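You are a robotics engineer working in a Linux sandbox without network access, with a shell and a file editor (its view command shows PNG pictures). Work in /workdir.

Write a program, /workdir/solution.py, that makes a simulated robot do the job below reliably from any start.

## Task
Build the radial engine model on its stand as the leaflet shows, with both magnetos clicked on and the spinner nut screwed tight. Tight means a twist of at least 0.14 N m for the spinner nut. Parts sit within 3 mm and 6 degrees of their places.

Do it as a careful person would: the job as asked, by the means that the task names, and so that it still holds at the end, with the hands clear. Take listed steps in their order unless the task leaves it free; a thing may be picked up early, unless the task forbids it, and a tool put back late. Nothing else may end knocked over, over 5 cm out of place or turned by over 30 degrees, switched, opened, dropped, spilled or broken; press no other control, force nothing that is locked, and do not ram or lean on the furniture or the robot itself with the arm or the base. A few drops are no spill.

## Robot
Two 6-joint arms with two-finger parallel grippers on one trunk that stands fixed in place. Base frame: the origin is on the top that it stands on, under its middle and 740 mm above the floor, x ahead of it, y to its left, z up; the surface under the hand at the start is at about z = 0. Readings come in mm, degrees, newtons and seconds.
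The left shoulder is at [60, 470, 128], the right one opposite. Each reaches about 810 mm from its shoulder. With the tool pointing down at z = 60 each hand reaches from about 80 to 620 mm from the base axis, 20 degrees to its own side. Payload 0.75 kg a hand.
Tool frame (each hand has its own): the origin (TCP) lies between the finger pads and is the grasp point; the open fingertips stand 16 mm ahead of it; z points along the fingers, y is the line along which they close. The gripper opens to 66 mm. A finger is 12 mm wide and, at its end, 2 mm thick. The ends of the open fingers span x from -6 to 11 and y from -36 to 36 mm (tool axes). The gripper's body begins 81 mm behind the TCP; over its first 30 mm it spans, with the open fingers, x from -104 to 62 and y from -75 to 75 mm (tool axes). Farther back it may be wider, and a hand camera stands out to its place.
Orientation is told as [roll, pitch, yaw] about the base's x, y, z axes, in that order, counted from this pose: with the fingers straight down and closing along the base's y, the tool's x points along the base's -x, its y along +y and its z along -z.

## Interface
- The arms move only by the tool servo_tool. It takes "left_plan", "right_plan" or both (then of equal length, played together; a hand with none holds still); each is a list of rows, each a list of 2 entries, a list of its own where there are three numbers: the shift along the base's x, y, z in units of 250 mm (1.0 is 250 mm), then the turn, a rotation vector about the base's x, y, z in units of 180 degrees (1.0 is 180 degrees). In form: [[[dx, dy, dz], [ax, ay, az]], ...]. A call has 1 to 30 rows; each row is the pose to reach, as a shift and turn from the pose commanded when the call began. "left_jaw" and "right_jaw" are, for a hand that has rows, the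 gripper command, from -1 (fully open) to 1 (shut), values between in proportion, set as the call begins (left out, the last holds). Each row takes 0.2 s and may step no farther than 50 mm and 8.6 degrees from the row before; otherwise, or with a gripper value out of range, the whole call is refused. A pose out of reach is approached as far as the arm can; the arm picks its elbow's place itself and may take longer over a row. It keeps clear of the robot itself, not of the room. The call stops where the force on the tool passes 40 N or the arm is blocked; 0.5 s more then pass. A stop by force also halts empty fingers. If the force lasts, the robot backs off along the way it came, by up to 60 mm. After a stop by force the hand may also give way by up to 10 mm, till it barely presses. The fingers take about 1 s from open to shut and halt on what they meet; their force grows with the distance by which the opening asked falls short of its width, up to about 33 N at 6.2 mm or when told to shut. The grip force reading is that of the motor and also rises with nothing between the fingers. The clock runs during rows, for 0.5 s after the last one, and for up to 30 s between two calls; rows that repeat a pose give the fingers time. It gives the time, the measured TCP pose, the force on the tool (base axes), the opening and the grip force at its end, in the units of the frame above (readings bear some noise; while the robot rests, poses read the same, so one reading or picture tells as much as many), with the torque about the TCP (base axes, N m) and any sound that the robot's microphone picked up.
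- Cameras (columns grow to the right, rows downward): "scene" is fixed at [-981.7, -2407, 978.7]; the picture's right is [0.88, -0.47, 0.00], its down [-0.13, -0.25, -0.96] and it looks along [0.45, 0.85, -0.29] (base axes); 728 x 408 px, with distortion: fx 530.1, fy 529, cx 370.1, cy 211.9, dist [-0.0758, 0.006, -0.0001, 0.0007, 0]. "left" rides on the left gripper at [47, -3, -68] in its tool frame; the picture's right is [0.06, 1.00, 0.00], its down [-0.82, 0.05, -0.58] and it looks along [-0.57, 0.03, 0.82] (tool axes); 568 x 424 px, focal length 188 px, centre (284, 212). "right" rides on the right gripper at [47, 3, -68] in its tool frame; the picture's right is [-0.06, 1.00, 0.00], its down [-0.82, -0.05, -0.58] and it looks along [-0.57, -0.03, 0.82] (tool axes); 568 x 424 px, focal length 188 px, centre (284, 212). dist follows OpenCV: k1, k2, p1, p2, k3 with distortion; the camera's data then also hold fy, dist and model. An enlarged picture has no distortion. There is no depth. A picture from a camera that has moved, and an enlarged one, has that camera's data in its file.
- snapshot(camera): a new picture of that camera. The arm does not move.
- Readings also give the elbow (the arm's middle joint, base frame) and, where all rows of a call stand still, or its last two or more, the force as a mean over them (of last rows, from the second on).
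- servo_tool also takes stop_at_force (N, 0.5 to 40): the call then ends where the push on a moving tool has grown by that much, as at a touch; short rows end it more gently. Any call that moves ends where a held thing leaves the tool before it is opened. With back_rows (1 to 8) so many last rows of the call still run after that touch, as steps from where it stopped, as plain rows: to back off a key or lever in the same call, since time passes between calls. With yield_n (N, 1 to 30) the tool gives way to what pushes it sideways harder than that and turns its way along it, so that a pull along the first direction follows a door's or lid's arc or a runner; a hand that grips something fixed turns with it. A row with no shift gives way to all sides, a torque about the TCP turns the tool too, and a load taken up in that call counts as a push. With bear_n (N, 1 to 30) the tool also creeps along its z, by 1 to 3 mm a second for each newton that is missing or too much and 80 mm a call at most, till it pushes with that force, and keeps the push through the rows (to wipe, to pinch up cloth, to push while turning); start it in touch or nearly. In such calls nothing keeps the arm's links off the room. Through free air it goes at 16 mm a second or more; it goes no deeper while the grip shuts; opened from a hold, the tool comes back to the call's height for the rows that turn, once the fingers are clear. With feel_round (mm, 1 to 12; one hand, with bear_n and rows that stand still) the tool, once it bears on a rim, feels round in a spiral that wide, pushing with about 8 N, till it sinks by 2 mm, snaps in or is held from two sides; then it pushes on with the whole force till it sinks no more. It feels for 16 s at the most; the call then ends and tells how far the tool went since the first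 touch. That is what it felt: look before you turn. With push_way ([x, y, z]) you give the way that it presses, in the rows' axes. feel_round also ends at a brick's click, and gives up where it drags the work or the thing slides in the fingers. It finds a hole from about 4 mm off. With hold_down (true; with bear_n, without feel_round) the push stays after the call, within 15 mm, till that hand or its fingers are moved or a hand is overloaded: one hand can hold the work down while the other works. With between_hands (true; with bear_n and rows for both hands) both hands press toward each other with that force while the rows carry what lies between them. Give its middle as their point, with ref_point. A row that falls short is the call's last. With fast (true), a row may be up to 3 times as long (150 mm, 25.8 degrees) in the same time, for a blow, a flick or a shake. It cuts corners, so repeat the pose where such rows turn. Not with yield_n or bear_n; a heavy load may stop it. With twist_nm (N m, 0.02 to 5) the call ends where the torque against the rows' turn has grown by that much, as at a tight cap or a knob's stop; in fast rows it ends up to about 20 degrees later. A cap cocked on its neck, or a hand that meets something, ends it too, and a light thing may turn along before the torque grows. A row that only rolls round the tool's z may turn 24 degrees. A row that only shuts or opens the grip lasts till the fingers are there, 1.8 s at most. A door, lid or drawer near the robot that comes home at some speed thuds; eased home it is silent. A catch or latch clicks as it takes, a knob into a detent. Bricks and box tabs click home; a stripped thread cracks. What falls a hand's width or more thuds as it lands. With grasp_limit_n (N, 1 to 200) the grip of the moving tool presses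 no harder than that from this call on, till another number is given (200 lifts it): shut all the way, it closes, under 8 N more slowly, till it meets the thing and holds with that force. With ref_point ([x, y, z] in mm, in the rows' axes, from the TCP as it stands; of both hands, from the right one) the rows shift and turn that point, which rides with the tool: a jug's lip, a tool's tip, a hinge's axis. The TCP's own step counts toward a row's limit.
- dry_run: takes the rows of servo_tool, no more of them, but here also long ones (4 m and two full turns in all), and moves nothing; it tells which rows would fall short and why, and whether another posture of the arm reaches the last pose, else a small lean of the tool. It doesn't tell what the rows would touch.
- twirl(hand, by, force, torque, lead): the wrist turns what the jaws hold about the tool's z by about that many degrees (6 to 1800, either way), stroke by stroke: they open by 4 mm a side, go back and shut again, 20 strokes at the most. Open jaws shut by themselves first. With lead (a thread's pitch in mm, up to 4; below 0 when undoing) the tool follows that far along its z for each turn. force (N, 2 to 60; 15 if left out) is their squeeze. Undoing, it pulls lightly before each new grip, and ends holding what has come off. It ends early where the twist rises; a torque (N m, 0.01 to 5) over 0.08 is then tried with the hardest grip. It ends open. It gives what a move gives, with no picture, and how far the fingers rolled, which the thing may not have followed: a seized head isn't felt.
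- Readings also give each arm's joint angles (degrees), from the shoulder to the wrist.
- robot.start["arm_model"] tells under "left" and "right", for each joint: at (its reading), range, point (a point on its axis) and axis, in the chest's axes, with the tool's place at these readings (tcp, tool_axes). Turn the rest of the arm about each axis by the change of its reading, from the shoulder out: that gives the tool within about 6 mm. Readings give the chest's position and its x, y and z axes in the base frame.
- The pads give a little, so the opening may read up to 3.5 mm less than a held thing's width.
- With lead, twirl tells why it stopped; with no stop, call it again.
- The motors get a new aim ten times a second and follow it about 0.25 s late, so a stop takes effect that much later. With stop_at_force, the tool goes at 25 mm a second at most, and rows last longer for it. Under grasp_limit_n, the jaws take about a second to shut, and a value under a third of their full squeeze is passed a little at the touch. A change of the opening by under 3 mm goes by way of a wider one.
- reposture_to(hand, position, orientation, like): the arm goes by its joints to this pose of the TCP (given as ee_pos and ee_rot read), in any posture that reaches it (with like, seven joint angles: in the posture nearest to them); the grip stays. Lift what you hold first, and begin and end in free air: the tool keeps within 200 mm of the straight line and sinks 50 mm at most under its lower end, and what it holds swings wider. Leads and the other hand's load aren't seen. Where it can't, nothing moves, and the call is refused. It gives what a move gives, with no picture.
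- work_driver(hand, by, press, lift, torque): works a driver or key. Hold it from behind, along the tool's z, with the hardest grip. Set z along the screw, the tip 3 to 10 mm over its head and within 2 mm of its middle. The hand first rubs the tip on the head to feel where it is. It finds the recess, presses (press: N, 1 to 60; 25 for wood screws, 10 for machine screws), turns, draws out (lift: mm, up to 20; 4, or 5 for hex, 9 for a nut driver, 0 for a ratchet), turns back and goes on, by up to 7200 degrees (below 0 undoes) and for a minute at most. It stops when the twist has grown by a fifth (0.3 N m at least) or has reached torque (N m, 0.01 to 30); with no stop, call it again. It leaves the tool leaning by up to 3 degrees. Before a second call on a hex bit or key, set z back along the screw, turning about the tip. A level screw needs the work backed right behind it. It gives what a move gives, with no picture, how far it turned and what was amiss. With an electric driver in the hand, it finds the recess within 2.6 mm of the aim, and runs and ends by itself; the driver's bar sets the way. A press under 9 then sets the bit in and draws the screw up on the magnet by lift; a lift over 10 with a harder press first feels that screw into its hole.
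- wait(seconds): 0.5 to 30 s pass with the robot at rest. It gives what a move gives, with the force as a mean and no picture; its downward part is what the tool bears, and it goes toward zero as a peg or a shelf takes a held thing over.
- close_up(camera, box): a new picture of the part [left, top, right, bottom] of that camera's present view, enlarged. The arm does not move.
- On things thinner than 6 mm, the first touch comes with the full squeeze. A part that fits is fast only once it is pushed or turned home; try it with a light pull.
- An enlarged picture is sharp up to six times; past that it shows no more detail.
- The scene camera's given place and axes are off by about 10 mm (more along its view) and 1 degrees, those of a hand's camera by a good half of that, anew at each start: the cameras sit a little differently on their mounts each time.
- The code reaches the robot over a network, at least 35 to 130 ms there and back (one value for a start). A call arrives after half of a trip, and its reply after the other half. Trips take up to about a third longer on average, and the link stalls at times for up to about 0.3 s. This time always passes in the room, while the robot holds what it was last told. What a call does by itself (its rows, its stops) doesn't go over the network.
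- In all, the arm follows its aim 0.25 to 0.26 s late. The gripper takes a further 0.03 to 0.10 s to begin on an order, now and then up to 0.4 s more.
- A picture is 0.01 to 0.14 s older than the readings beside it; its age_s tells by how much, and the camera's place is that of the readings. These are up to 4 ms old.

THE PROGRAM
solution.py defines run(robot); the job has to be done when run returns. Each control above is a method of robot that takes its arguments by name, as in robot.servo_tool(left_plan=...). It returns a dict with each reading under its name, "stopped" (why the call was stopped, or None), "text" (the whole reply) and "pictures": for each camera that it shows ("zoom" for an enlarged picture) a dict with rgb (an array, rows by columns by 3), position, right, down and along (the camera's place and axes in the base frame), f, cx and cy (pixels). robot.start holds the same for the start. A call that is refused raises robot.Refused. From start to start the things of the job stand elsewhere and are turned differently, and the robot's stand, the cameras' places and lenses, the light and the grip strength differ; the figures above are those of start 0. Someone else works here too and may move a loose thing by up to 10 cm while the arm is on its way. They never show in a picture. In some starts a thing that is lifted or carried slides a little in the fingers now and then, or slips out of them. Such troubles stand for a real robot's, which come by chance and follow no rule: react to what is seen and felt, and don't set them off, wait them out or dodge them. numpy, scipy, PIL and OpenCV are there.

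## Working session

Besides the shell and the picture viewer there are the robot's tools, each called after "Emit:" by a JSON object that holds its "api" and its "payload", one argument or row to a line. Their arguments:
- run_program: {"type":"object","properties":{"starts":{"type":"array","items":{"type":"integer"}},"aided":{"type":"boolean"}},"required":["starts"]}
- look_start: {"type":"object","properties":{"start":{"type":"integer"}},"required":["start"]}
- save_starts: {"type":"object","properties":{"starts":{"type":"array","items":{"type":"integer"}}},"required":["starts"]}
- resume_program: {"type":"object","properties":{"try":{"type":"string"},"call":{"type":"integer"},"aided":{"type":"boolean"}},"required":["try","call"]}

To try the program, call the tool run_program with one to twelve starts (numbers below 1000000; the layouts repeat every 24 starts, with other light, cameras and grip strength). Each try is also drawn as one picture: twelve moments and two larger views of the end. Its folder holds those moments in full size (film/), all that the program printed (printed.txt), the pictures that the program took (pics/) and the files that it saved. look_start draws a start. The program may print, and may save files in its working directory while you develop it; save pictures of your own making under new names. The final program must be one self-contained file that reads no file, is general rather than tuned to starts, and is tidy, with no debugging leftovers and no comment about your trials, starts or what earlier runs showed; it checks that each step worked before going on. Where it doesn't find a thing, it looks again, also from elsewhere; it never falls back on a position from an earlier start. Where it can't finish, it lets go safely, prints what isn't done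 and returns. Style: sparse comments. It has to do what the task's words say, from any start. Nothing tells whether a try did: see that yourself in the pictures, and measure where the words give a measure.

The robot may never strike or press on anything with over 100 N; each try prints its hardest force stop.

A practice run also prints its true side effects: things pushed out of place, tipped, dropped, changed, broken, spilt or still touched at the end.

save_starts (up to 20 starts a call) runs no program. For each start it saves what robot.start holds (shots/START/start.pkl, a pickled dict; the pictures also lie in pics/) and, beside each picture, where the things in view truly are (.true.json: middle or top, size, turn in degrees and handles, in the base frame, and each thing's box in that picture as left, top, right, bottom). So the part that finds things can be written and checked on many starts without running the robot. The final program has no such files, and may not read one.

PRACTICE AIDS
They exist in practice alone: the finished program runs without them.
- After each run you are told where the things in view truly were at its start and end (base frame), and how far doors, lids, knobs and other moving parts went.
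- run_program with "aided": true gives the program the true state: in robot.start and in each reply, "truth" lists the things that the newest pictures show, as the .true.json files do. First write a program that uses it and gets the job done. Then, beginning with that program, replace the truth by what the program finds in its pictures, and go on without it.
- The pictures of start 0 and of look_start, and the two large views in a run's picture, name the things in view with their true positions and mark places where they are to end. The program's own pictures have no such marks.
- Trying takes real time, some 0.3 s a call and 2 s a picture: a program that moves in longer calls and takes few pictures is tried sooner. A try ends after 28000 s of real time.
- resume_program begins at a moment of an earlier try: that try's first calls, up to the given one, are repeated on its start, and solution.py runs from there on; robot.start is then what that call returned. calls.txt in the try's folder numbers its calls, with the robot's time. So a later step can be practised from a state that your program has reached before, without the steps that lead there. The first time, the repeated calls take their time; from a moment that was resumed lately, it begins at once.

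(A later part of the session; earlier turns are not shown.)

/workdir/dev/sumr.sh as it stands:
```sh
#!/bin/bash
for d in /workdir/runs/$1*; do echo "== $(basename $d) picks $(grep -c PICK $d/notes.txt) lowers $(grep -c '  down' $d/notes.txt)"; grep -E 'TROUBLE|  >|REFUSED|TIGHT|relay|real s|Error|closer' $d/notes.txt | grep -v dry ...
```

Emit:
{"api": "run_program", "payload": {
  "starts": [96,97,98,99,100,101,102,103,104,105]
}}

```text
start 96: the program ran to its end; ended at 1360 s after 693 calls; force stops 0; side effects: none; picture: runs/041_start96/film.png
truly, at the start (base frame, mm): engine stand middle [325.0, 165.0, 69.0], turned -90.0 degrees; exhaust ring middle [430.0, -30.0, 6.0], turned -90.0 degrees; engine cylinder middle [284.0, 329.0, 15.0], turned -80.0 degrees; engine cylinder middle [187.0, 339.0, 15.0], turned -174.0 degrees; engine cylinder middle [479.0, 388.0, 15.0], turned -58.0 degrees; engine cylinder middle [171.0, 262.0, 15.0], turned 154.0 degrees; engine cylinder middle [588.0, 458.0, 15.0], turned 160.0 degrees; engine cylinder middle [317.0, 527.0, 15.0], turned 111.0 degrees; engine cylinder middle [412.0, 500.0, 15.0], turned 122.0 degrees; engine cylinder middle [413.0, 388.0, 15.0], turned -82.0 degrees; engine cylinder middle [181.0, 411.0, 15.0], turned -110.0 degrees; front crankcase middle [126.0, 55.0, 15.0], turned 109.0 degrees; ignition ring middle [135.0, -139.0, 10.0], turned 58.0 degrees; gear housing middle [356.0, 356.0, 11.0], turned 176.0 degrees; brass spacer middle [429.0, -268.0, 6.0], turned -94.0 degrees; wooden propeller middle [454.0, 190.0, 7.0], turned -88.0 degrees
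truly, at the end (base frame, mm): engine stand middle [323.0, 167.0, 69.0], turned -91.0 degrees; exhaust ring middle [323.0, 167.0, 28.0], turned -80.0 degrees; engine cylinder middle [268.0, 188.0, 49.0], turned 159.0 degrees; engine cylinder middle [333.0, 109.0, 49.0], turned -80.0 degrees; engine cylinder middle [294.0, 218.0, 49.0], turned 119.0 degrees; engine cylinder middle [293.0, 116.0, 49.0], turned -120.0 degrees; engine cylinder middle [382.0, 166.0, 49.0], turned -1.0 degrees; engine cylinder middle [268.0, 147.0, 49.0], turned -160.0 degrees; engine cylinder middle [368.0, 205.0, 49.0], turned 39.0 degrees; engine cylinder middle [334.0, 225.0, 49.0], turned 79.0 degrees; engine cylinder middle [368.0, 129.0, 49.0], turned -40.0 degrees; front crankcase middle [323.0, 167.0, 67.0], turned 90.0 degrees; ignition ring middle [324.0, 167.0, 70.0], turned 90.0 degrees; gear housing middle [323.0, 167.0, 93.0], turned 147.0 degrees; brass spacer middle [323.0, 167.0, 110.0], turned -7.0 degrees; wooden propeller middle [323.0, 167.0, 123.0], turned -90.0 degrees
Setback: the cylinder lies too near the robot.
Setback: the cylinder lies too near the robot.
The engine is built, and the spinner nut is tightened to about 0.26 N m.

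start 97: the program ran to its end; ended at 1319 s after 665 calls; force stops 0; side effects: none; picture: runs/041_start97/film.png
truly, at the start (base frame, mm): engine stand middle [322.0, 81.0, 69.0], turned -177.0 degrees; exhaust ring middle [430.0, -130.0, 6.0], turned -90.0 degrees; engine cylinder middle [110.0, 277.0, 15.0], turned 62.0 degrees; engine cylinder middle [348.0, 227.0, 15.0], turned -158.0 degrees; engine cylinder middle [469.0, 241.0, 15.0], turned 0.0 degrees; engine cylinder middle [123.0, 196.0, 15.0], turned 3.0 degrees; engine cylinder middle [567.0, 328.0, 15.0], turned 12.0 degrees; engine cylinder middle [208.0, 368.0, 15.0], turned 29.0 degrees; engine cylinder middle [131.0, 115.0, 15.0], turned 28.0 degrees; engine cylinder middle [424.0, 432.0, 15.0], turned -91.0 degrees; engine cylinder middle [318.0, 365.0, 15.0], turned 98.0 degrees; front crankcase middle [143.0, -67.0, 15.0], turned 26.0 degrees; ignition ring middle [247.0, -253.0, 10.0], turned -79.0 degrees; gear housing middle [254.0, 256.0, 11.0], turned 126.0 degrees; brass spacer middle [572.0, -279.0, 6.0], turned 88.0 degrees; wooden propeller middle [500.0, 90.0, 7.0], turned -89.0 degrees
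truly, at the end (base frame, mm): engine stand middle [321.0, 83.0, 69.0], turned -177.0 degrees; exhaust ring middle [321.0, 83.0, 28.0], turned -69.0 degrees; engine cylinder middle [380.0, 76.0, 49.0], turned -7.0 degrees; engine cylinder middle [325.0, 24.0, 49.0], turned -86.0 degrees; engine cylinder middle [286.0, 36.0, 49.0], turned -126.0 degrees; engine cylinder middle [268.0, 109.0, 49.0], turned 153.0 degrees; engine cylinder middle [298.0, 137.0, 49.0], turned 112.0 degrees; engine cylinder middle [264.0, 69.0, 49.0], turned -166.0 degrees; engine cylinder middle [370.0, 115.0, 49.0], turned 33.0 degrees; engine cylinder middle [338.0, 140.0, 49.0], turned 73.0 degrees; engine cylinder middle [362.0, 40.0, 49.0], turned -47.0 degrees; front crankcase middle [321.0, 83.0, 67.0], turned 3.0 degrees; ignition ring middle [322.0, 84.0, 70.0], turned 4.0 degrees; gear housing middle [322.0, 83.0, 93.0], turned 131.0 degrees; brass spacer middle [322.0, 83.0, 110.0], turned 134.0 degrees; wooden propeller middle [321.0, 83.0, 123.0], turned 3.0 degrees
Setback: the cylinder is not where it was.
The engine is built, and the spinner nut is tightened to about 0.22 N m.

start 98: the program ran to its end; ended at 1552 s after 766 calls; force stops 0; side effects: none; picture: runs/041_start98/film.png
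truly, at the start (base frame, mm): engine stand middle [351.0, 71.0, 69.0], turned -93.0 degrees; exhaust ring middle [430.0, -130.0, 6.0], turned -90.0 degrees; engine cylinder middle [162.0, 162.0, 15.0], turned -67.0 degrees; engine cylinder middle [150.0, 66.0, 15.0], turned 50.0 degrees; engine cylinder middle [389.0, 545.0, 15.0], turned 157.0 degrees; engine cylinder middle [151.0, 283.0, 15.0], turned 172.0 degrees; engine cylinder middle [244.0, 246.0, 15.0], turned 18.0 degrees; engine cylinder middle [325.0, 377.0, 15.0], turned 88.0 degrees; engine cylinder middle [378.0, 279.0, 15.0], turned 12.0 degrees; engine cylinder middle [588.0, 348.0, 15.0], turned -162.0 degrees; engine cylinder middle [485.0, 257.0, 15.0], turned 124.0 degrees; front crankcase middle [167.0, -84.0, 15.0], turned -60.0 degrees; ignition ring middle [163.0, -253.0, 10.0], turned 121.0 degrees; gear housing middle [268.0, 358.0, 11.0], turned -144.0 degrees; brass spacer middle [571.0, -249.0, 6.0], turned 54.0 degrees; wooden propeller middle [487.0, 75.0, 7.0], turned -92.0 degrees
truly, at the end (base frame, mm): engine stand middle [351.0, 71.0, 69.0], turned -93.0 degrees; exhaust ring middle [351.0, 72.0, 28.0], turned -55.0 degrees; engine cylinder middle [297.0, 94.0, 49.0], turned 157.0 degrees; engine cylinder middle [319.0, 22.0, 49.0], turned -122.0 degrees; engine cylinder middle [410.0, 68.0, 49.0], turned -3.0 degrees; engine cylinder middle [295.0, 54.0, 49.0], turned -163.0 degrees; engine cylinder middle [365.0, 129.0, 49.0], turned 77.0 degrees; engine cylinder middle [398.0, 106.0, 49.0], turned 37.0 degrees; engine cylinder middle [324.0, 124.0, 49.0], turned 117.0 degrees; engine cylinder middle [394.0, 31.0, 49.0], turned -42.0 degrees; engine cylinder middle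 [358.0, 13.0, 49.0], turned -82.0 degrees; front crankcase middle [351.0, 72.0, 67.0], turned -93.0 degrees; ignition ring middle [351.0, 73.0, 70.0], turned -93.0 degrees; gear housing middle [351.0, 72.0, 93.0], turned -165.0 degrees; brass spacer middle [351.0, 72.0, 110.0], turned 90.0 degrees; wooden propeller middle [351.0, 71.0, 123.0], turned 87.0 degrees
Setback: the spinner nut lies too near the robot.
Setback: the spinner nut lies too near the robot.
Setback: the spinner nut lies too near the robot.
The engine is built, and the spinner nut is tightened to about 0.22 N m.

start 99: the program ran to its end; ended at 1303 s after 667 calls; force stops 0; side effects: none; picture: runs/041_start99/film.png
truly, at the start (base frame, mm): engine stand middle [330.0, 130.0, 69.0], turned -90.0 degrees; exhaust ring middle [430.0, -80.0, 6.0], turned -90.0 degrees; engine cylinder middle [150.0, 101.0, 15.0], turned -3.0 degrees; engine cylinder middle [231.0, 271.0, 15.0], turned 13.0 degrees; engine cylinder middle [134.0, 179.0, 15.0], turned 25.0 degrees; engine cylinder middle [345.0, 358.0, 15.0], turned 130.0 degrees; engine cylinder middle [296.0, 566.0, 15.0], turned 157.0 degrees; engine cylinder middle [440.0, 305.0, 15.0], turned 131.0 degrees; engine cylinder middle [129.0, 354.0, 15.0], turned -175.0 degrees; engine cylinder middle [580.0, 480.0, 15.0], turned -109.0 degrees; engine cylinder middle [331.0, 475.0, 15.0], turned -37.0 degrees; front crankcase middle [201.0, -34.0, 15.0], turned -174.0 degrees; ignition ring middle [253.0, -163.0, 10.0], turned -87.0 degrees; gear housing middle [230.0, 461.0, 11.0], turned 165.0 degrees; brass spacer middle [363.0, -252.0, 6.0], turned 134.0 degrees; wooden propeller middle [499.0, 129.0, 7.0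], turned -88.0 degrees
truly, at the end (base frame, mm): engine stand middle [329.0, 131.0, 69.0], turned -89.0 degrees; exhaust ring middle [328.0, 132.0, 28.0], turned -57.0 degrees; engine cylinder middle [299.0, 182.0, 49.0], turned 120.0 degrees; engine cylinder middle [338.0, 189.0, 49.0], turned 80.0 degrees; engine cylinder middle [274.0, 110.0, 49.0], turned -159.0 degrees; engine cylinder middle [340.0, 74.0, 49.0], turned -79.0 degrees; engine cylinder middle [300.0, 80.0, 49.0], turned -119.0 degrees; engine cylinder middle [388.0, 132.0, 49.0], turned 0.0 degrees; engine cylinder middle [374.0, 94.0, 49.0], turned -39.0 degrees; engine cylinder middle [373.0, 170.0, 49.0], turned 41.0 degrees; engine cylinder middle [273.0, 151.0, 49.0], turned 160.0 degrees; front crankcase middle [329.0, 132.0, 67.0], turned -89.0 degrees; ignition ring middle [329.0, 131.0, 70.0], turned -89.0 degrees; gear housing middle [329.0, 132.0, 93.0], turned 121.0 degrees; wooden propeller middle [329.0, 132.0, 123.0], turned -89.0 degrees; magneto middle [329.0, 103.0, 79.0], turned -109.0 degrees
The engine is built, and the spinner nut is tightened to about 0.25 N m.

start 100: the program ran to its end; ended at 1400 s after 700 calls; force stops 0; side effects: none; picture: runs/041_start100/film.png
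truly, at the start (base frame, mm): engine stand middle [342.0, 28.0, 69.0], turned -89.0 degrees; exhaust ring middle [415.0, -224.0, 6.0], turned -93.0 degrees; engine cylinder middle [121.0, 105.0, 15.0], turned -20.0 degrees; engine cylinder middle [241.0, 381.0, 15.0], turned -71.0 degrees; engine cylinder middle [253.0, 282.0, 15.0], turned 145.0 degrees; engine cylinder middle [258.0, 192.0, 15.0], turned -167.0 degrees; engine cylinder middle [184.0, -3.0, 15.0], turned -90.0 degrees; engine cylinder middle [103.0, 250.0, 15.0], turned -105.0 degrees; engine cylinder middle [394.0, 152.0, 15.0], turned 6.0 degrees; engine cylinder middle [343.0, 270.0, 15.0], turned 73.0 degrees; engine cylinder middle [504.0, 375.0, 15.0], turned -85.0 degrees; front crankcase middle [260.0, -129.0, 15.0], turned -103.0 degrees; ignition ring middle [217.0, -279.0, 10.0], turned -44.0 degrees; gear housing middle [169.0, 214.0, 11.0], turned -123.0 degrees; brass spacer middle [599.0, -256.0, 6.0], turned -110.0 degrees; wooden propeller middle [471.0, -8.0, 7.0], turned -89.0 degrees
truly, at the end (base frame, mm): engine stand middle [342.0, 28.0, 69.0], turned -89.0 degrees; exhaust ring middle [343.0, 29.0, 28.0], turned -66.0 degrees; engine cylinder middle [287.0, 48.0, 49.0], turned 161.0 degrees; engine cylinder middle [352.0, 86.0, 49.0], turned 80.0 degrees; engine cylinder middle [387.0, 66.0, 49.0], turned 40.0 degrees; engine cylinder middle [401.0, 28.0, 49.0], turned 0.0 degrees; engine cylinder middle [388.0, -9.0, 49.0], turned -39.0 degrees; engine cylinder middle [312.0, 79.0, 49.0], turned 120.0 degrees; engine cylinder middle [287.0, 7.0, 49.0], turned -159.0 degrees; engine cylinder middle [353.0, -30.0, 49.0], turned -80.0 degrees; engine cylinder middle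 [313.0, -24.0, 49.0], turned -119.0 degrees; front crankcase middle [342.0, 28.0, 67.0], turned -89.0 degrees; ignition ring middle [343.0, 29.0, 70.0], turned 91.0 degrees; gear housing middle [342.0, 28.0, 93.0], turned -121.0 degrees; wooden propeller middle [342.0, 28.0, 123.0], turned -90.0 degrees; magneto middle [343.0, -1.0, 79.0], turned 81.0 degrees
The engine is built, and the spinner nut is tightened to about 0.22 N m.

start 101: the program ran to its end; ended at 1445 s after 750 calls; force stops 0; side effects: none; picture: runs/041_start101/film.png
truly, at the start (base frame, mm): engine stand middle [314.0, 117.0, 69.0], turned 92.0 degrees; exhaust ring middle [421.0, -115.0, 6.0], turned -97.0 degrees; engine cylinder middle [272.0, -38.0, 15.0], turned -74.0 degrees; engine cylinder middle [158.0, 185.0, 15.0], turned 124.0 degrees; engine cylinder middle [401.0, 502.0, 15.0], turned -9.0 degrees; engine cylinder middle [358.0, 376.0, 15.0], turned 21.0 degrees; engine cylinder middle [455.0, 293.0, 15.0], turned -143.0 degrees; engine cylinder middle [204.0, 421.0, 15.0], turned -112.0 degrees; engine cylinder middle [113.0, 322.0, 15.0], turned -179.0 degrees; engine cylinder middle [352.0, 246.0, 15.0], turned 177.0 degrees; engine cylinder middle [259.0, 291.0, 15.0], turned -3.0 degrees; front crankcase middle [188.0, -93.0, 15.0], turned -96.0 degrees; ignition ring middle [159.0, -242.0, 10.0], turned 2.0 degrees; gear housing middle [366.0, 303.0, 11.0], turned 127.0 degrees; brass spacer middle [371.0, -298.0, 6.0], turned 177.0 degrees; wooden propeller middle [496.0, 109.0, 7.0], turned 94.0 degrees
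truly, at the end (base frame, mm): engine stand middle [356.0, 83.0, 69.0], turned 92.0 degrees; exhaust ring middle [355.0, 83.0, 28.0], turned -93.0 degrees; engine cylinder middle [387.0, 33.0, 49.0], turned -59.0 degrees; engine cylinder middle [411.0, 64.0, 49.0], turned -18.0 degrees; engine cylinder middle [384.0, 135.0, 49.0], turned 62.0 degrees; engine cylinder middle [312.0, 44.0, 49.0], turned -138.0 degrees; engine cylinder middle [347.0, 24.0, 49.0], turned -99.0 degrees; engine cylinder middle [310.0, 120.0, 49.0], turned 142.0 degrees; engine cylinder middle [344.0, 141.0, 49.0], turned 102.0 degrees; engine cylinder middle [297.0, 81.0, 49.0], turned -178.0 degrees; engine cylinder middle [410.0, 104.0, 49.0], turned 21.0 degrees; front crankcase middle [356.0, 83.0, 67.0], turned -88.0 degrees; ignition ring middle [357.0, 84.0, 70.0], turned 92.0 degrees; gear housing middle [356.0, 83.0, 93.0], turned 104.0 degrees; wooden propeller middle [356.0, 83.0, 123.0], turned 93.0 degrees; magneto middle [357.0, 54.0, 79.0], turned -165.0 degrees
Setback: the stand is not where it was seen.
The engine is built, and the spinner nut is tightened to about 0.24 N m.

start 102: the program ran to its end; ended at 1350 s after 695 calls; force stops 0; side effects: none; picture: runs/041_start102/film.png
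truly, at the start (base frame, mm): engine stand middle [280.0, 30.0, 69.0], turned -90.0 degrees; exhaust ring middle [380.0, -180.0, 6.0], turned -90.0 degrees; engine cylinder middle [218.0, 179.0, 15.0], turned 176.0 degrees; engine cylinder middle [158.0, -20.0, 15.0], turned -95.0 degrees; engine cylinder middle [126.0, 291.0, 15.0], turned -3.0 degrees; engine cylinder middle [265.0, 271.0, 15.0], turned -84.0 degrees; engine cylinder middle [422.0, 345.0, 15.0], turned 175.0 degrees; engine cylinder middle [335.0, 158.0, 15.0], turned 165.0 degrees; engine cylinder middle [549.0, 322.0, 15.0], turned 65.0 degrees; engine cylinder middle [419.0, 239.0, 15.0], turned 19.0 degrees; front crankcase middle [229.0, -141.0, 15.0], turned -84.0 degrees; ignition ring middle [145.0, -265.0, 10.0], turned -91.0 degrees; gear housing middle [219.0, 378.0, 11.0], turned 147.0 degrees; brass spacer middle [369.0, -294.0, 6.0], turned 15.0 degrees; wooden propeller middle [435.0, 88.0, 7.0], turned -90.0 degrees; magneto middle [511.0, -338.0, 11.0], turned -87.0 degrees
truly, at the end (base frame, mm): engine stand middle [280.0, 30.0, 69.0], turned -90.0 degrees; exhaust ring middle [280.0, 30.0, 28.0], turned -58.0 degrees; engine cylinder middle [251.0, -21.0, 49.0], turned -120.0 degrees; engine cylinder middle [225.0, 50.0, 49.0], turned 160.0 degrees; engine cylinder middle [250.0, 80.0, 49.0], turned 121.0 degrees; engine cylinder middle [340.0, 29.0, 49.0], turned 0.0 degrees; engine cylinder middle [291.0, 88.0, 49.0], turned 79.0 degrees; engine cylinder middle [291.0, -28.0, 49.0], turned -80.0 degrees; engine cylinder middle [326.0, -8.0, 49.0], turned -40.0 degrees; engine cylinder middle [225.0, 10.0, 49.0], turned -160.0 degrees; engine cylinder middle [326.0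, 67.0, 49.0], turned 39.0 degrees; front crankcase middle [280.0, 30.0, 67.0], turned -91.0 degrees; ignition ring middle [281.0, 30.0, 70.0], turned -90.0 degrees; gear housing middle [280.0, 30.0, 93.0], turned 121.0 degrees; brass spacer middle [281.0, 29.0, 110.0], turned 46.0 degrees; wooden propeller middle [281.0, 29.0, 123.0], turned -91.0 degrees
Setback: the cylinder is not where it was.
Setback: the ignition ring is not in the fingers.
The engine is built, and the spinner nut is tightened to about 0.25 N m.

start 103: the program ran to its end; ended at 1323 s after 694 calls; force stops 0; side effects: none; picture: runs/041_start103/film.png
truly, at the start (base frame, mm): engine stand middle [352.0, 90.0, 69.0], turned -93.0 degrees; exhaust ring middle [427.0, -151.0, 6.0], turned -94.0 degrees; engine cylinder middle [270.0, 225.0, 15.0], turned -21.0 degrees; engine cylinder middle [47.0, 208.0, 15.0], turned 41.0 degrees; engine cylinder middle [320.0, 350.0, 15.0], turned -133.0 degrees; engine cylinder middle [140.0, 69.0, 15.0], turned 45.0 degrees; engine cylinder middle [489.0, 391.0, 15.0], turned 16.0 degrees; engine cylinder middle [288.0, 485.0, 15.0], turned 86.0 degrees; engine cylinder middle [163.0, 213.0, 15.0], turned 179.0 degrees; engine cylinder middle [443.0, 511.0, 15.0], turned -98.0 degrees; engine cylinder middle [439.0, 291.0, 15.0], turned -22.0 degrees; front crankcase middle [252.0, -66.0, 15.0], turned 91.0 degrees; ignition ring middle [105.0, -127.0, 10.0], turned 107.0 degrees; gear housing middle [354.0, 266.0, 11.0], turned 21.0 degrees; brass spacer middle [222.0, -327.0, 6.0], turned 50.0 degrees; wooden propeller middle [478.0, 70.0, 7.0], turned -88.0 degrees
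truly, at the end (base frame, mm): engine stand middle [290.0, 82.0, 69.0], turned -94.0 degrees; exhaust ring middle [290.0, 82.0, 28.0], turned -73.0 degrees; engine cylinder middle [237.0, 106.0, 49.0], turned 156.0 degrees; engine cylinder middle [265.0, 135.0, 49.0], turned 115.0 degrees; engine cylinder middle [296.0, 24.0, 49.0], turned -85.0 degrees; engine cylinder middle [349.0, 77.0, 49.0], turned -5.0 degrees; engine cylinder middle [234.0, 66.0, 49.0], turned -164.0 degrees; engine cylinder middle [338.0, 116.0, 49.0], turned 35.0 degrees; engine cylinder middle [332.0, 41.0, 49.0], turned -44.0 degrees; engine cylinder middle [257.0, 33.0, 49.0], turned -124.0 degrees; engine cylinder middle [305.0, 139.0, 49.0], turned 76.0 degrees; front crankcase middle [290.0, 82.0, 67.0], turned 85.0 degrees; ignition ring middle [290.0, 81.0, 70.0], turned 85.0 degrees; gear housing middle [291.0, 82.0, 93.0], turned -13.0 degrees; brass spacer middle [291.0, 82.0, 110.0], turned 75.0 degrees; wooden propeller middle [291.0, 82.0, 123.0], turned -93.0 degrees
Setback: the stand is not where it was seen.
The engine is built, and the spinner nut is tightened to about 0.26 N m.

start 104: the program ran to its end; ended at 1364 s after 690 calls; force stops 0; side effects: none; picture: runs/041_start104/film.png
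truly, at the start (base frame, mm): engine stand middle [327.0, 184.0, 69.0], turned -89.0 degrees; exhaust ring middle [423.0, -16.0, 6.0], turned -93.0 degrees; engine cylinder middle [120.0, 224.0, 15.0], turned -29.0 degrees; engine cylinder middle [364.0, 602.0, 15.0], turned 85.0 degrees; engine cylinder middle [157.0, 313.0, 15.0], turned 29.0 degrees; engine cylinder middle [455.0, 578.0, 15.0], turned 84.0 degrees; engine cylinder middle [482.0, 367.0, 15.0], turned 118.0 degrees; engine cylinder middle [222.0, 569.0, 15.0], turned 72.0 degrees; engine cylinder middle [204.0, 391.0, 15.0], turned 15.0 degrees; engine cylinder middle [345.0, 339.0, 15.0], turned -142.0 degrees; engine cylinder middle [415.0, 496.0, 15.0], turned -23.0 degrees; front crankcase middle [104.0, 111.0, 15.0], turned 70.0 degrees; ignition ring middle [135.0, -49.0, 10.0], turned -176.0 degrees; gear housing middle [314.0, 522.0, 11.0], turned 2.0 degrees; brass spacer middle [390.0, -220.0, 6.0], turned -165.0 degrees; wooden propeller middle [465.0, 210.0, 7.0], turned -83.0 degrees
truly, at the end (base frame, mm): engine stand middle [326.0, 184.0, 69.0], turned -90.0 degrees; exhaust ring middle [326.0, 185.0, 28.0], turned -76.0 degrees; engine cylinder middle [271.0, 204.0, 49.0], turned 161.0 degrees; engine cylinder middle [337.0, 126.0, 49.0], turned -80.0 degrees; engine cylinder middle [297.0, 133.0, 49.0], turned -119.0 degrees; engine cylinder middle [337.0, 242.0, 49.0], turned 79.0 degrees; engine cylinder middle [385.0, 184.0, 49.0], turned 0.0 degrees; engine cylinder middle [271.0, 164.0, 49.0], turned -160.0 degrees; engine cylinder middle [371.0, 222.0, 49.0], turned 40.0 degrees; engine cylinder middle [371.0, 146.0, 49.0], turned -40.0 degrees; engine cylinder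 middle [297.0, 235.0, 49.0], turned 120.0 degrees; front crankcase middle [326.0, 184.0, 67.0], turned 90.0 degrees; ignition ring middle [327.0, 184.0, 70.0], turned -90.0 degrees; gear housing middle [327.0, 184.0, 93.0], turned -58.0 degrees; brass spacer middle [326.0, 184.0, 110.0], turned -84.0 degrees; wooden propeller middle [327.0, 184.0, 123.0], turned -91.0 degrees
Setback: the fingers did not shut on the exhaust ring as they should.
The engine is built, and the spinner nut is tightened to about 0.24 N m.

start 105: the program ran to its end; ended at 1326 s after 658 calls; force stops 0; side effects: none; picture: runs/041_start105/film.png
truly, at the start (base frame, mm): engine stand middle [333.0, 96.0, 69.0], turned -89.0 degrees; exhaust ring middle [378.0, -119.0, 6.0], turned -92.0 degrees; engine cylinder middle [301.0, 236.0, 15.0], turned 5.0 degrees; engine cylinder middle [416.0, 373.0, 15.0], turned 100.0 degrees; engine cylinder middle [219.0, 345.0, 15.0], turned 11.0 degrees; engine cylinder middle [74.0, 222.0, 15.0], turned 42.0 degrees; engine cylinder middle [156.0, 139.0, 15.0], turned -25.0 degrees; engine cylinder middle [110.0, 333.0, 15.0], turned -34.0 degrees; engine cylinder middle [427.0, 282.0, 15.0], turned 13.0 degrees; engine cylinder middle [546.0, 365.0, 15.0], turned 161.0 degrees; engine cylinder middle [520.0, 433.0, 15.0], turned -162.0 degrees; front crankcase middle [154.0, -34.0, 15.0], turned -30.0 degrees; ignition ring middle [136.0, -233.0, 10.0], turned 64.0 degrees; gear housing middle [257.0, 415.0, 11.0], turned -124.0 degrees; brass spacer middle [437.0, -290.0, 6.0], turned 104.0 degrees; wooden propeller middle [492.0, 130.0, 7.0], turned -96.0 degrees
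truly, at the end (base frame, mm): engine stand middle [332.0, 98.0, 69.0], turned -89.0 degrees; exhaust ring middle [331.0, 98.0, 28.0], turned -96.0 degrees; engine cylinder middle [302.0, 148.0, 49.0], turned 121.0 degrees; engine cylinder middle [344.0, 40.0, 49.0], turned -79.0 degrees; engine cylinder middle [377.0, 136.0, 49.0], turned 40.0 degrees; engine cylinder middle [304.0, 46.0, 49.0], turned -119.0 degrees; engine cylinder middle [277.0, 117.0, 49.0], turned 161.0 degrees; engine cylinder middle [277.0, 76.0, 49.0], turned -159.0 degrees; engine cylinder middle [342.0, 156.0, 49.0], turned 81.0 degrees; engine cylinder middle [378.0, 61.0, 49.0], turned -39.0 degrees; engine cylinder middle [391.0, 99.0, 49.0], turned 1.0 degrees; front crankcase middle [332.0, 98.0, 67.0], turned -90.0 degrees; ignition ring middle [333.0, 97.0, 70.0], turned -90.0 degrees; gear housing middle [333.0, 98.0, 93.0], turned -166.0 degrees; brass spacer middle [333.0, 98.0, 110.0], turned 138.0 degrees; wooden propeller middle [333.0, 98.0, 123.0], turned -89.0 degrees
The engine is built, and the spinner nut is tightened to about 0.25 N m.
```

```bash
cd /workdir/dev; ./sumr.sh 041 190
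```

```text
== 041_start100 picks 21 lowers 17
[c102 v28 t162] PICK propeller 1.94 right 1.23 [471.15  -5.51] relay
[c693 v159 t1388] TIGHT 0.08 [ 0.02  0.01  0.03  0.01 -0.01  0.14  0.18  0.18  0.17  0.27] 1878
[c700 v161 t1400] real s 2005.20 cpu 138.69 rss 323
== 041_start101 picks 22 lowers 20
[c11 v3 t15] TROUBLE the stand is not where it was seen
[c159 v49 t260] PICK propeller 3.70 left 2.42 [493.   109.44] relay
[c349 v106 t639] PICK cylinder 8.21 left 7.23 [110.46 322.95] relay
[c395 v116 t730] PICK cylinder 10.86 left 10.00 [201.67 420.36] relay
[c743 v180 t1433] TIGHT 0.07 [ 0.    0.03 -0.01  0.04  0.02  0.07  0.15  0.17  0.25  0.23] 1872
[c750 v182 t1445] real s 2086.93 cpu 148.17 rss 327
== 041_start102 picks 20 lowers 18
[c183 v52 t336] TROUBLE the cylinder is not where it was
[c411 v115 t792]   > servo_tool stopped in row 7 (right hand): the held thing left the tool; the commanded pose is now the measured one stopped in row 7 (right hand): the held thing left the
[c412 v115 t793] TROUBLE the ignition ring is not in the fingers
[c688 v161 t1338] TIGHT 0.07 [-0.01 -0.01  0.02  0.02 -0.01  0.02  0.06  0.17  0.24  0.26] 1878
[c695 v163 t1350] real s 2070.19 cpu 141.31 rss 324
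== 041_start103 picks 18 lowers 16
[c11 v3 t15] TROUBLE the stand is not where it was seen
[c687 v157 t1310] TIGHT 0.09 [ 0.03  0.01  0.04  0.02 -0.03  0.12  0.1   0.15  0.23  0.27] 1866
[c694 v159 t1323] real s 1995.10 cpu 124.47 rss 353
== 041_start104 picks 22 lowers 16
[c90 v22 t151] TROUBLE the fingers did not shut on the exhaust ring as they should
[c124 v31 t213] PICK propeller 0.86 left 0.31 [464.43 207.37] relay
[c438 v115 t841] PICK magneto 0.48 right 0.00 [ 501.15 -190.74] relay
[c497 v129 t957] PICK brass spacer 0.38 right 0.00 [ 388.45 -222.15] relay
[c683 v153 t1352] TIGHT 0.07 [0.05 0.04 0.02 0.01 0.02 0.04 0.06 0.15 0.21 0.26] 1866
[c690 v155 t1364] real s 1913.16 cpu 131.76 rss 323
== 041_start105 picks 18 lowers 19
[c651 v152 t1314] TIGHT 0.07 [ 0.05 -0.02 -0.01  0.03  0.01  0.06  0.08  0.19  0.21  0.29] 1866
[c658 v154 t1326] real s 1949.16 cpu 120.67 rss 326
== 041_start96 picks 24 lowers 16
[c107 v30 t175] PICK propeller 0.89 left 0.31 [453.72 191.57] relay
[c313 v89 t593] PICK cylinder 14.57 left 11.23 [179.74 411.55] relay
[c316 v89 t602] TROUBLE the cylinder lies too near the robot
[c316 v89 t602] PICK cylinder 14.59 left 11.23 [179.74 411.55] relay
[c318 v89 t604] TROUBLE the cylinder lies too near the robot
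[c318 v89 t604] PICK cylinder 14.97 left 14.00 [179.74 411.55] relay
[c437 v117 t839] PICK magneto 1.83 right 1.23 [ 605.06 -150.76] relay
[c497 v131 t956] PICK brass spacer 0.39 right 0.00 [ 430.44 -266.84] relay
[c686 v155 t1348] TIGHT 0.06 [-0.    0.06  0.02  0.02  0.03  0.03  0.12  0.18  0.23  0.29] 1872
[c693 v157 t1360] real s 1923.27 cpu 148.54 rss 324
== 041_start97 picks 19 lowers 17
[c116 v33 t208] TROUBLE the cylinder is not where it was
[c658 v153 t1306] TIGHT 0.07 [ 0.03  0.02  0.02  0.03 -0.01  0.05  0.02  0.16  0.2   0.25] 1866
[c665 v155 t1319] real s 1822.18 cpu 124.44 rss 325
== 041_start98 picks 23 lowers 17
[c115 v32 t214] PICK propeller 5.62 left 2.78 [482.15  71.81] relay
[c395 v102 t738] PICK cylinder 7.41 left 3.73 [583.   344.28] relay
[c620 v153 t1243] TROUBLE the spinner nut lies too near the robot
[c622 v153 t1246] TROUBLE the spinner nut lies too near the robot
[c624 v153 t1250] TROUBLE the spinner nut lies too near the robot
[c759 v162 t1539] TIGHT 0.07 [ 0.04  0.02  0.01 -0.02  0.01  0.03  0.07  0.18  0.23  0.22] 1902
[c766 v164 t1552] real s 2186.05 cpu 166.28 rss 362
== 041_start99 picks 20 lowers 16
[c299 v86 t560] PICK cylinder 7.93 left 7.23 [122.07 354.15] relay
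[c660 v149 t1292] TIGHT 0.08 [ 0.    0.02 -0.01  0.04  0.05  0.22  0.14  0.11  0.26  0.23] 1878
[c667 v151 t1303] real s 1856.86 cpu 125.86 rss 326
```

View /workdir/runs/041_start102/film.png

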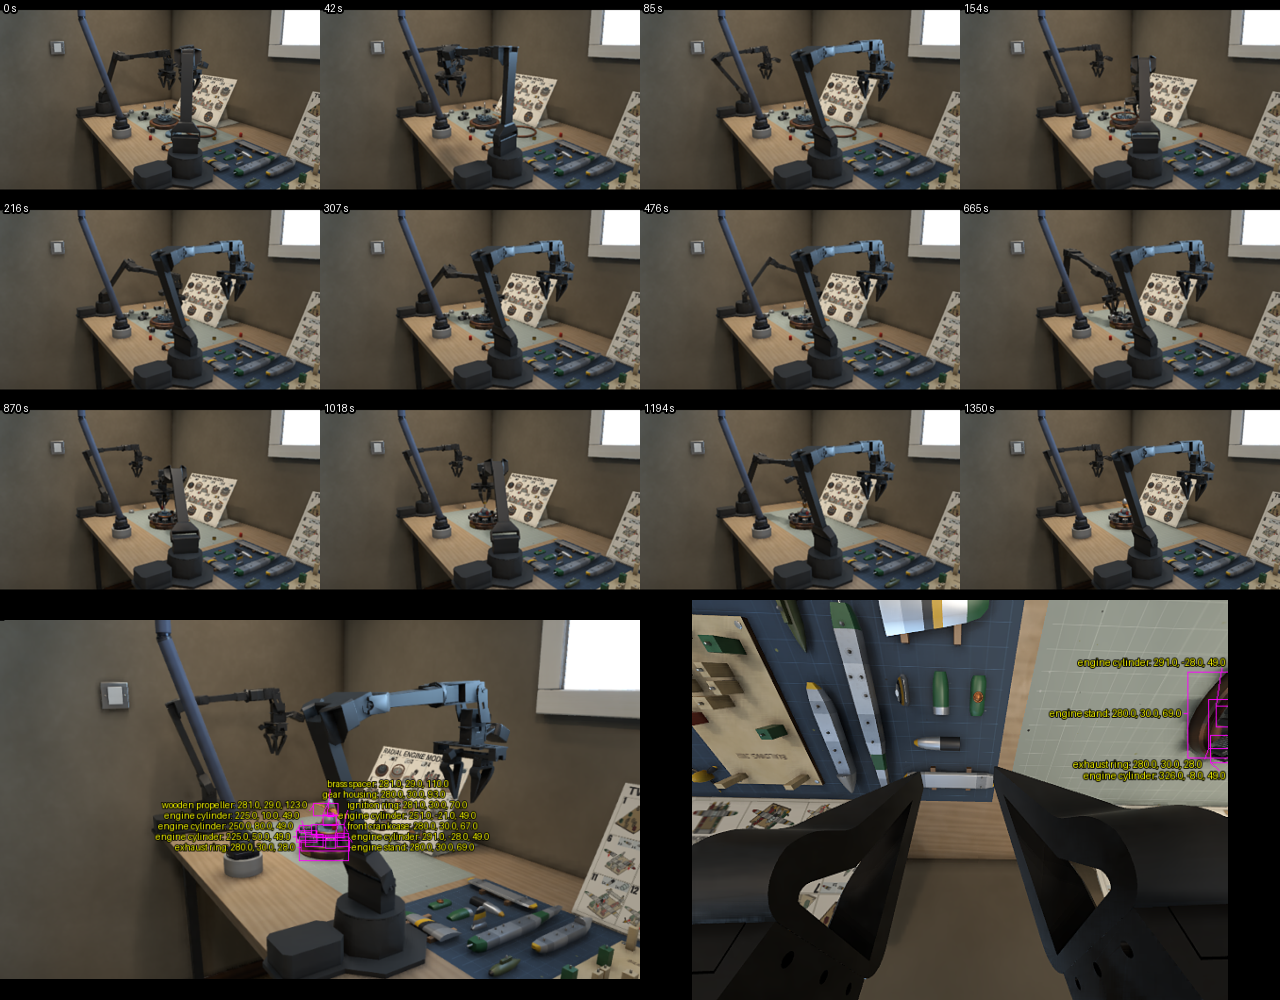

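```bash
cd /workdir/runs; awk -F'[c ]' '$2>=78 && $2<=124' 041_start104/notes.txt | grep -v settle | cut -c1-230; echo; awk -F'[c ]' '$2>=398 && $2<=460' 041_start102/notes.txt | grep -v settle | cut -c1-230
```

```text
[c80 v21 t96] leaflet [537.08 197.99   0.82   0.09  -0.01  -0.16] 0.87
[c80 v21 t96] wall 0.77 [741.]
[c80 v21 t96] exhaust ring [(0.84, 0, array([422., -18.]))]
[c80 v21 t96] cylinder [(0.52, 1, array([223., 568.])), (0.51, 1, array([205., 390.])), (0.51, 1, array([456., 576.])), (0.51, 1, array([158., 312.])), (0.49, 1, array([345., 337.])), (0.49, 1, array([120., 223.])), (0.49, 1, arra
[c80 v21 t96] front crankcase [(0.62, 2, array([103., 110.])), (0.05, 2, array([ 326., -463.]))]
[c80 v21 t96] ignition ring [(0.65, 3, array([134., -50.]))]
[c80 v21 t96] propeller [(0.7, 7, array([464., 207.]))]
[c80 v21 t96] magneto [(0.72, 4, array([ 501., -191.])), (0.66, 4, array([ 465., -191.]))]
[c80 v21 t96] brass spacer [(0.74, 6, array([ 388., -222.])), (0.09, 6, array([ 249., -332.]))]
[c80 v21 t96] gear housing [(0.77, 5, array([315., 521.])), (0.1, 5, array([ 237., -311.]))]
[c80 v21 t96] spinner nut [(0.62, 8, array([281., 435.])), (0.25, 8, array([ 478., -243.]))]
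[c80 v21 t96] PICK exhaust ring 4.76 left 1.23 [422.08 -17.87] 
[c83 v22 t133]   lying exhaust ring 0.70 [-0.94  0.78  0.03  0.07  0.01 -2.77]
[c88 v22 t146]   grasp [-1.94 -0.28 -1.08  0.1  -0.02 -0.01] [-0.21  0.13  0.63 -0.07  0.08  0.08] 0.10 19.4
[c90 v22 t151] TROUBLE the fingers did not shut on the exhaust ring as they should
[c101 v24 t164] exhaust ring [(0.9, 0, array([372., -34.]))]
[c101 v24 t164] PICK exhaust ring 4.73 left 1.23 [371.67 -34.08] 
[c104 v25 t177]   lying exhaust ring 0.68 [-1.15  1.04 -0.01  0.05 -0.01 -4.41]
[c108 v25 t186]   grasp [ 0.58 -0.13 -0.78  0.   -0.08 -0.21] [ 1.63 -0.62  0.33  0.17  0.22 -0.03] 11.80 25.9
[c110 v26 t188]   held exhaust ring 11.80 0.63 [-2.16  0.28  0.34  0.44  0.03  1.08]
[c110 v26 t188] DELIVER 4.36 [326.28 182.68  21.8 ]
[c112 v27 t192]   stand (0.6961856, 323) 0.74 [ 0.05 -0.13  0.27  0.02 -0.02  0.06]
[c115 v28 t197]   held exhaust ring 11.80 0.68 [-0.05 -0.27  1.52 -0.23 -0.    0.82]
[c116 v29 t197]   stand (0.58770496, 238) 0.73 [-0.54 -0.13  0.71 -0.01  0.   -0.02]
[c119 v29 t207]   lower 4.50 [-0.11 -0.26  4.06  0.04  0.1  -0.05] [-0.6 -1.5  1.9] 11.80
[c120 v30 t207]   held exhaust ring 11.80 0.66 [ 0.03 -0.02  0.54 -0.09 -0.38  0.15]
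[c120 v30 t207]   down exhaust ring 3.76 [-0.1   0.1   3.76  0.42  0.25 -0.17]
[c124 v31 t213]   seated exhaust ring 0.77 [-0.01 -0.55  0.71 -0.26 -0.43  0.01]
[c124 v31 t213] PICK propeller 0.86 left 0.31 [464.43 207.37] relay

[c398 v112 t768]   lower -3.00 [ 0.36  0.12  0.29  0.03 -0.23 -0.11] [0.3 1.8 6.9] 32.40
[c399 v113 t768]   held front crankcase 32.40 0.58 [ 0.07  0.02 -0.13  0.1  -0.1   0.11]
[c399 v113 t768]   down front crankcase 0.41 [ 0.31  0.13  0.41 -0.09 -0.27 -0.23]
[c403 v114 t775]   seated front crankcase 0.65 [-0.33  0.17  1.16 -0.33 -0.55 -0.07]
[c403 v114 t775] PICK ignition ring 1.17 right 0.00 [ 146.12 -263.61] 
[c406 v115 t781]   lying ignition ring 0.74 [-0.3  -0.15 -0.84 -0.26  0.13 -0.12]
[c410 v115 t790]   grasp [ 0.26  0.02  0.87 -0.05  0.28 -0.43] [ 0.35 -0.28  1.26  0.15  0.28 -0.44] 12.90 23.6
[c411 v115 t792]   > servo_tool stopped in row 7 (right hand): the held thing left the tool; the commanded pose is now the measured one stopped in row 7 (right hand): the held thing left the tool; the commanded pose is now the mea
[c412 v115 t793] TROUBLE the ignition ring is not in the fingers
[c422 v117 t799] ignition ring [(0.71, 3, array([ 142., -260.]))]
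[c422 v117 t799] PICK ignition ring 1.17 right 0.00 [ 141.63 -260.25] 
[c424 v118 t805]   lying ignition ring 0.74 [-0.15  0.16 -0.66 -0.24  0.15 -0.07]
[c428 v118 t814]   grasp [-0.15  0.23  1.02  0.05  0.09 -0.08] [-0.25 -0.17  1.52  0.16  0.09 -0.18] 13.00 24.2
[c430 v119 t816]   held ignition ring 13.00 0.69 [ 0.01  0.16 -0.08  0.12 -0.24  0.12]
[c430 v119 t816] DELIVER 0.64 [281.55  31.11  59.4 ]
[c432 v120 t820]   stand (0.33322686, 837) 0.68 [ 0.33  0.38  0.76  0.06  0.06 -0.06]
[c435 v121 t825]   held ignition ring 13.00 0.60 [ 0.57  0.05 -1.    0.33  0.52 -0.3 ]
[c436 v122 t825]   stand (0.34075013, 563) 0.67 [ 0.06 -0.23  0.36 -0.   -0.   -0.02]
[c438 v122 t832]   lower -3.00 [ 0.8   0.94  0.8   0.18  0.04 -0.02] [0.3 2.5 9.3] 13.00
[c439 v123 t832]   held ignition ring 13.00 0.56 [ 0.04 -0.04  0.22  0.05  0.09 -0.07]
[c439 v123 t832]   down ignition ring 0.49 [0.81 0.99 0.49 0.27 0.09 0.05]
[c440 v123 t833]   lower 0.00 [ 1.08  0.76  0.48  0.17 -0.11  0.15] [1.4 5.2 7.4] 13.00
[c444 v124 t839]   seated ignition ring 0.57 [ 0.9  -0.13  0.13 -0.57  0.8   0.05]
[c444 v124 t839] PICK magneto 0.94 right 0.31 [ 100.8  -128.22] 
[c446 v125 t844]   lying magneto 0.65 [-0.12 -0.94 -0.24  0.01 -0.02  2.49]
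[c450 v125 t853]   grasp [ 0.09  0.82  1.16 -0.14  0.16  0.17] [ 0.3   0.59  1.43 -0.05  0.26  0.07] 14.80 23.9
[c452 v126 t855]   held magneto 14.80 0.80 [-0.47  0.18  0.94  0.13 -0.01 -0.05]
[c452 v126 t855] DELIVER 0.54 [281.87  59.72  67.3 ]
[c454 v127 t858]   stand (0.46467403, 847) 0.67 [-0.1   0.04  0.57  0.07  0.16 -0.05]
[c457 v128 t862]   held magneto 14.80 0.68 [ 0.16 -0.01 -0.15  0.03 -0.24 -0.  ]
[c458 v129 t862]   stand (0.48611942, 622) 0.68 [0.46 0.   0.26 0.11 0.02 0.03]
```

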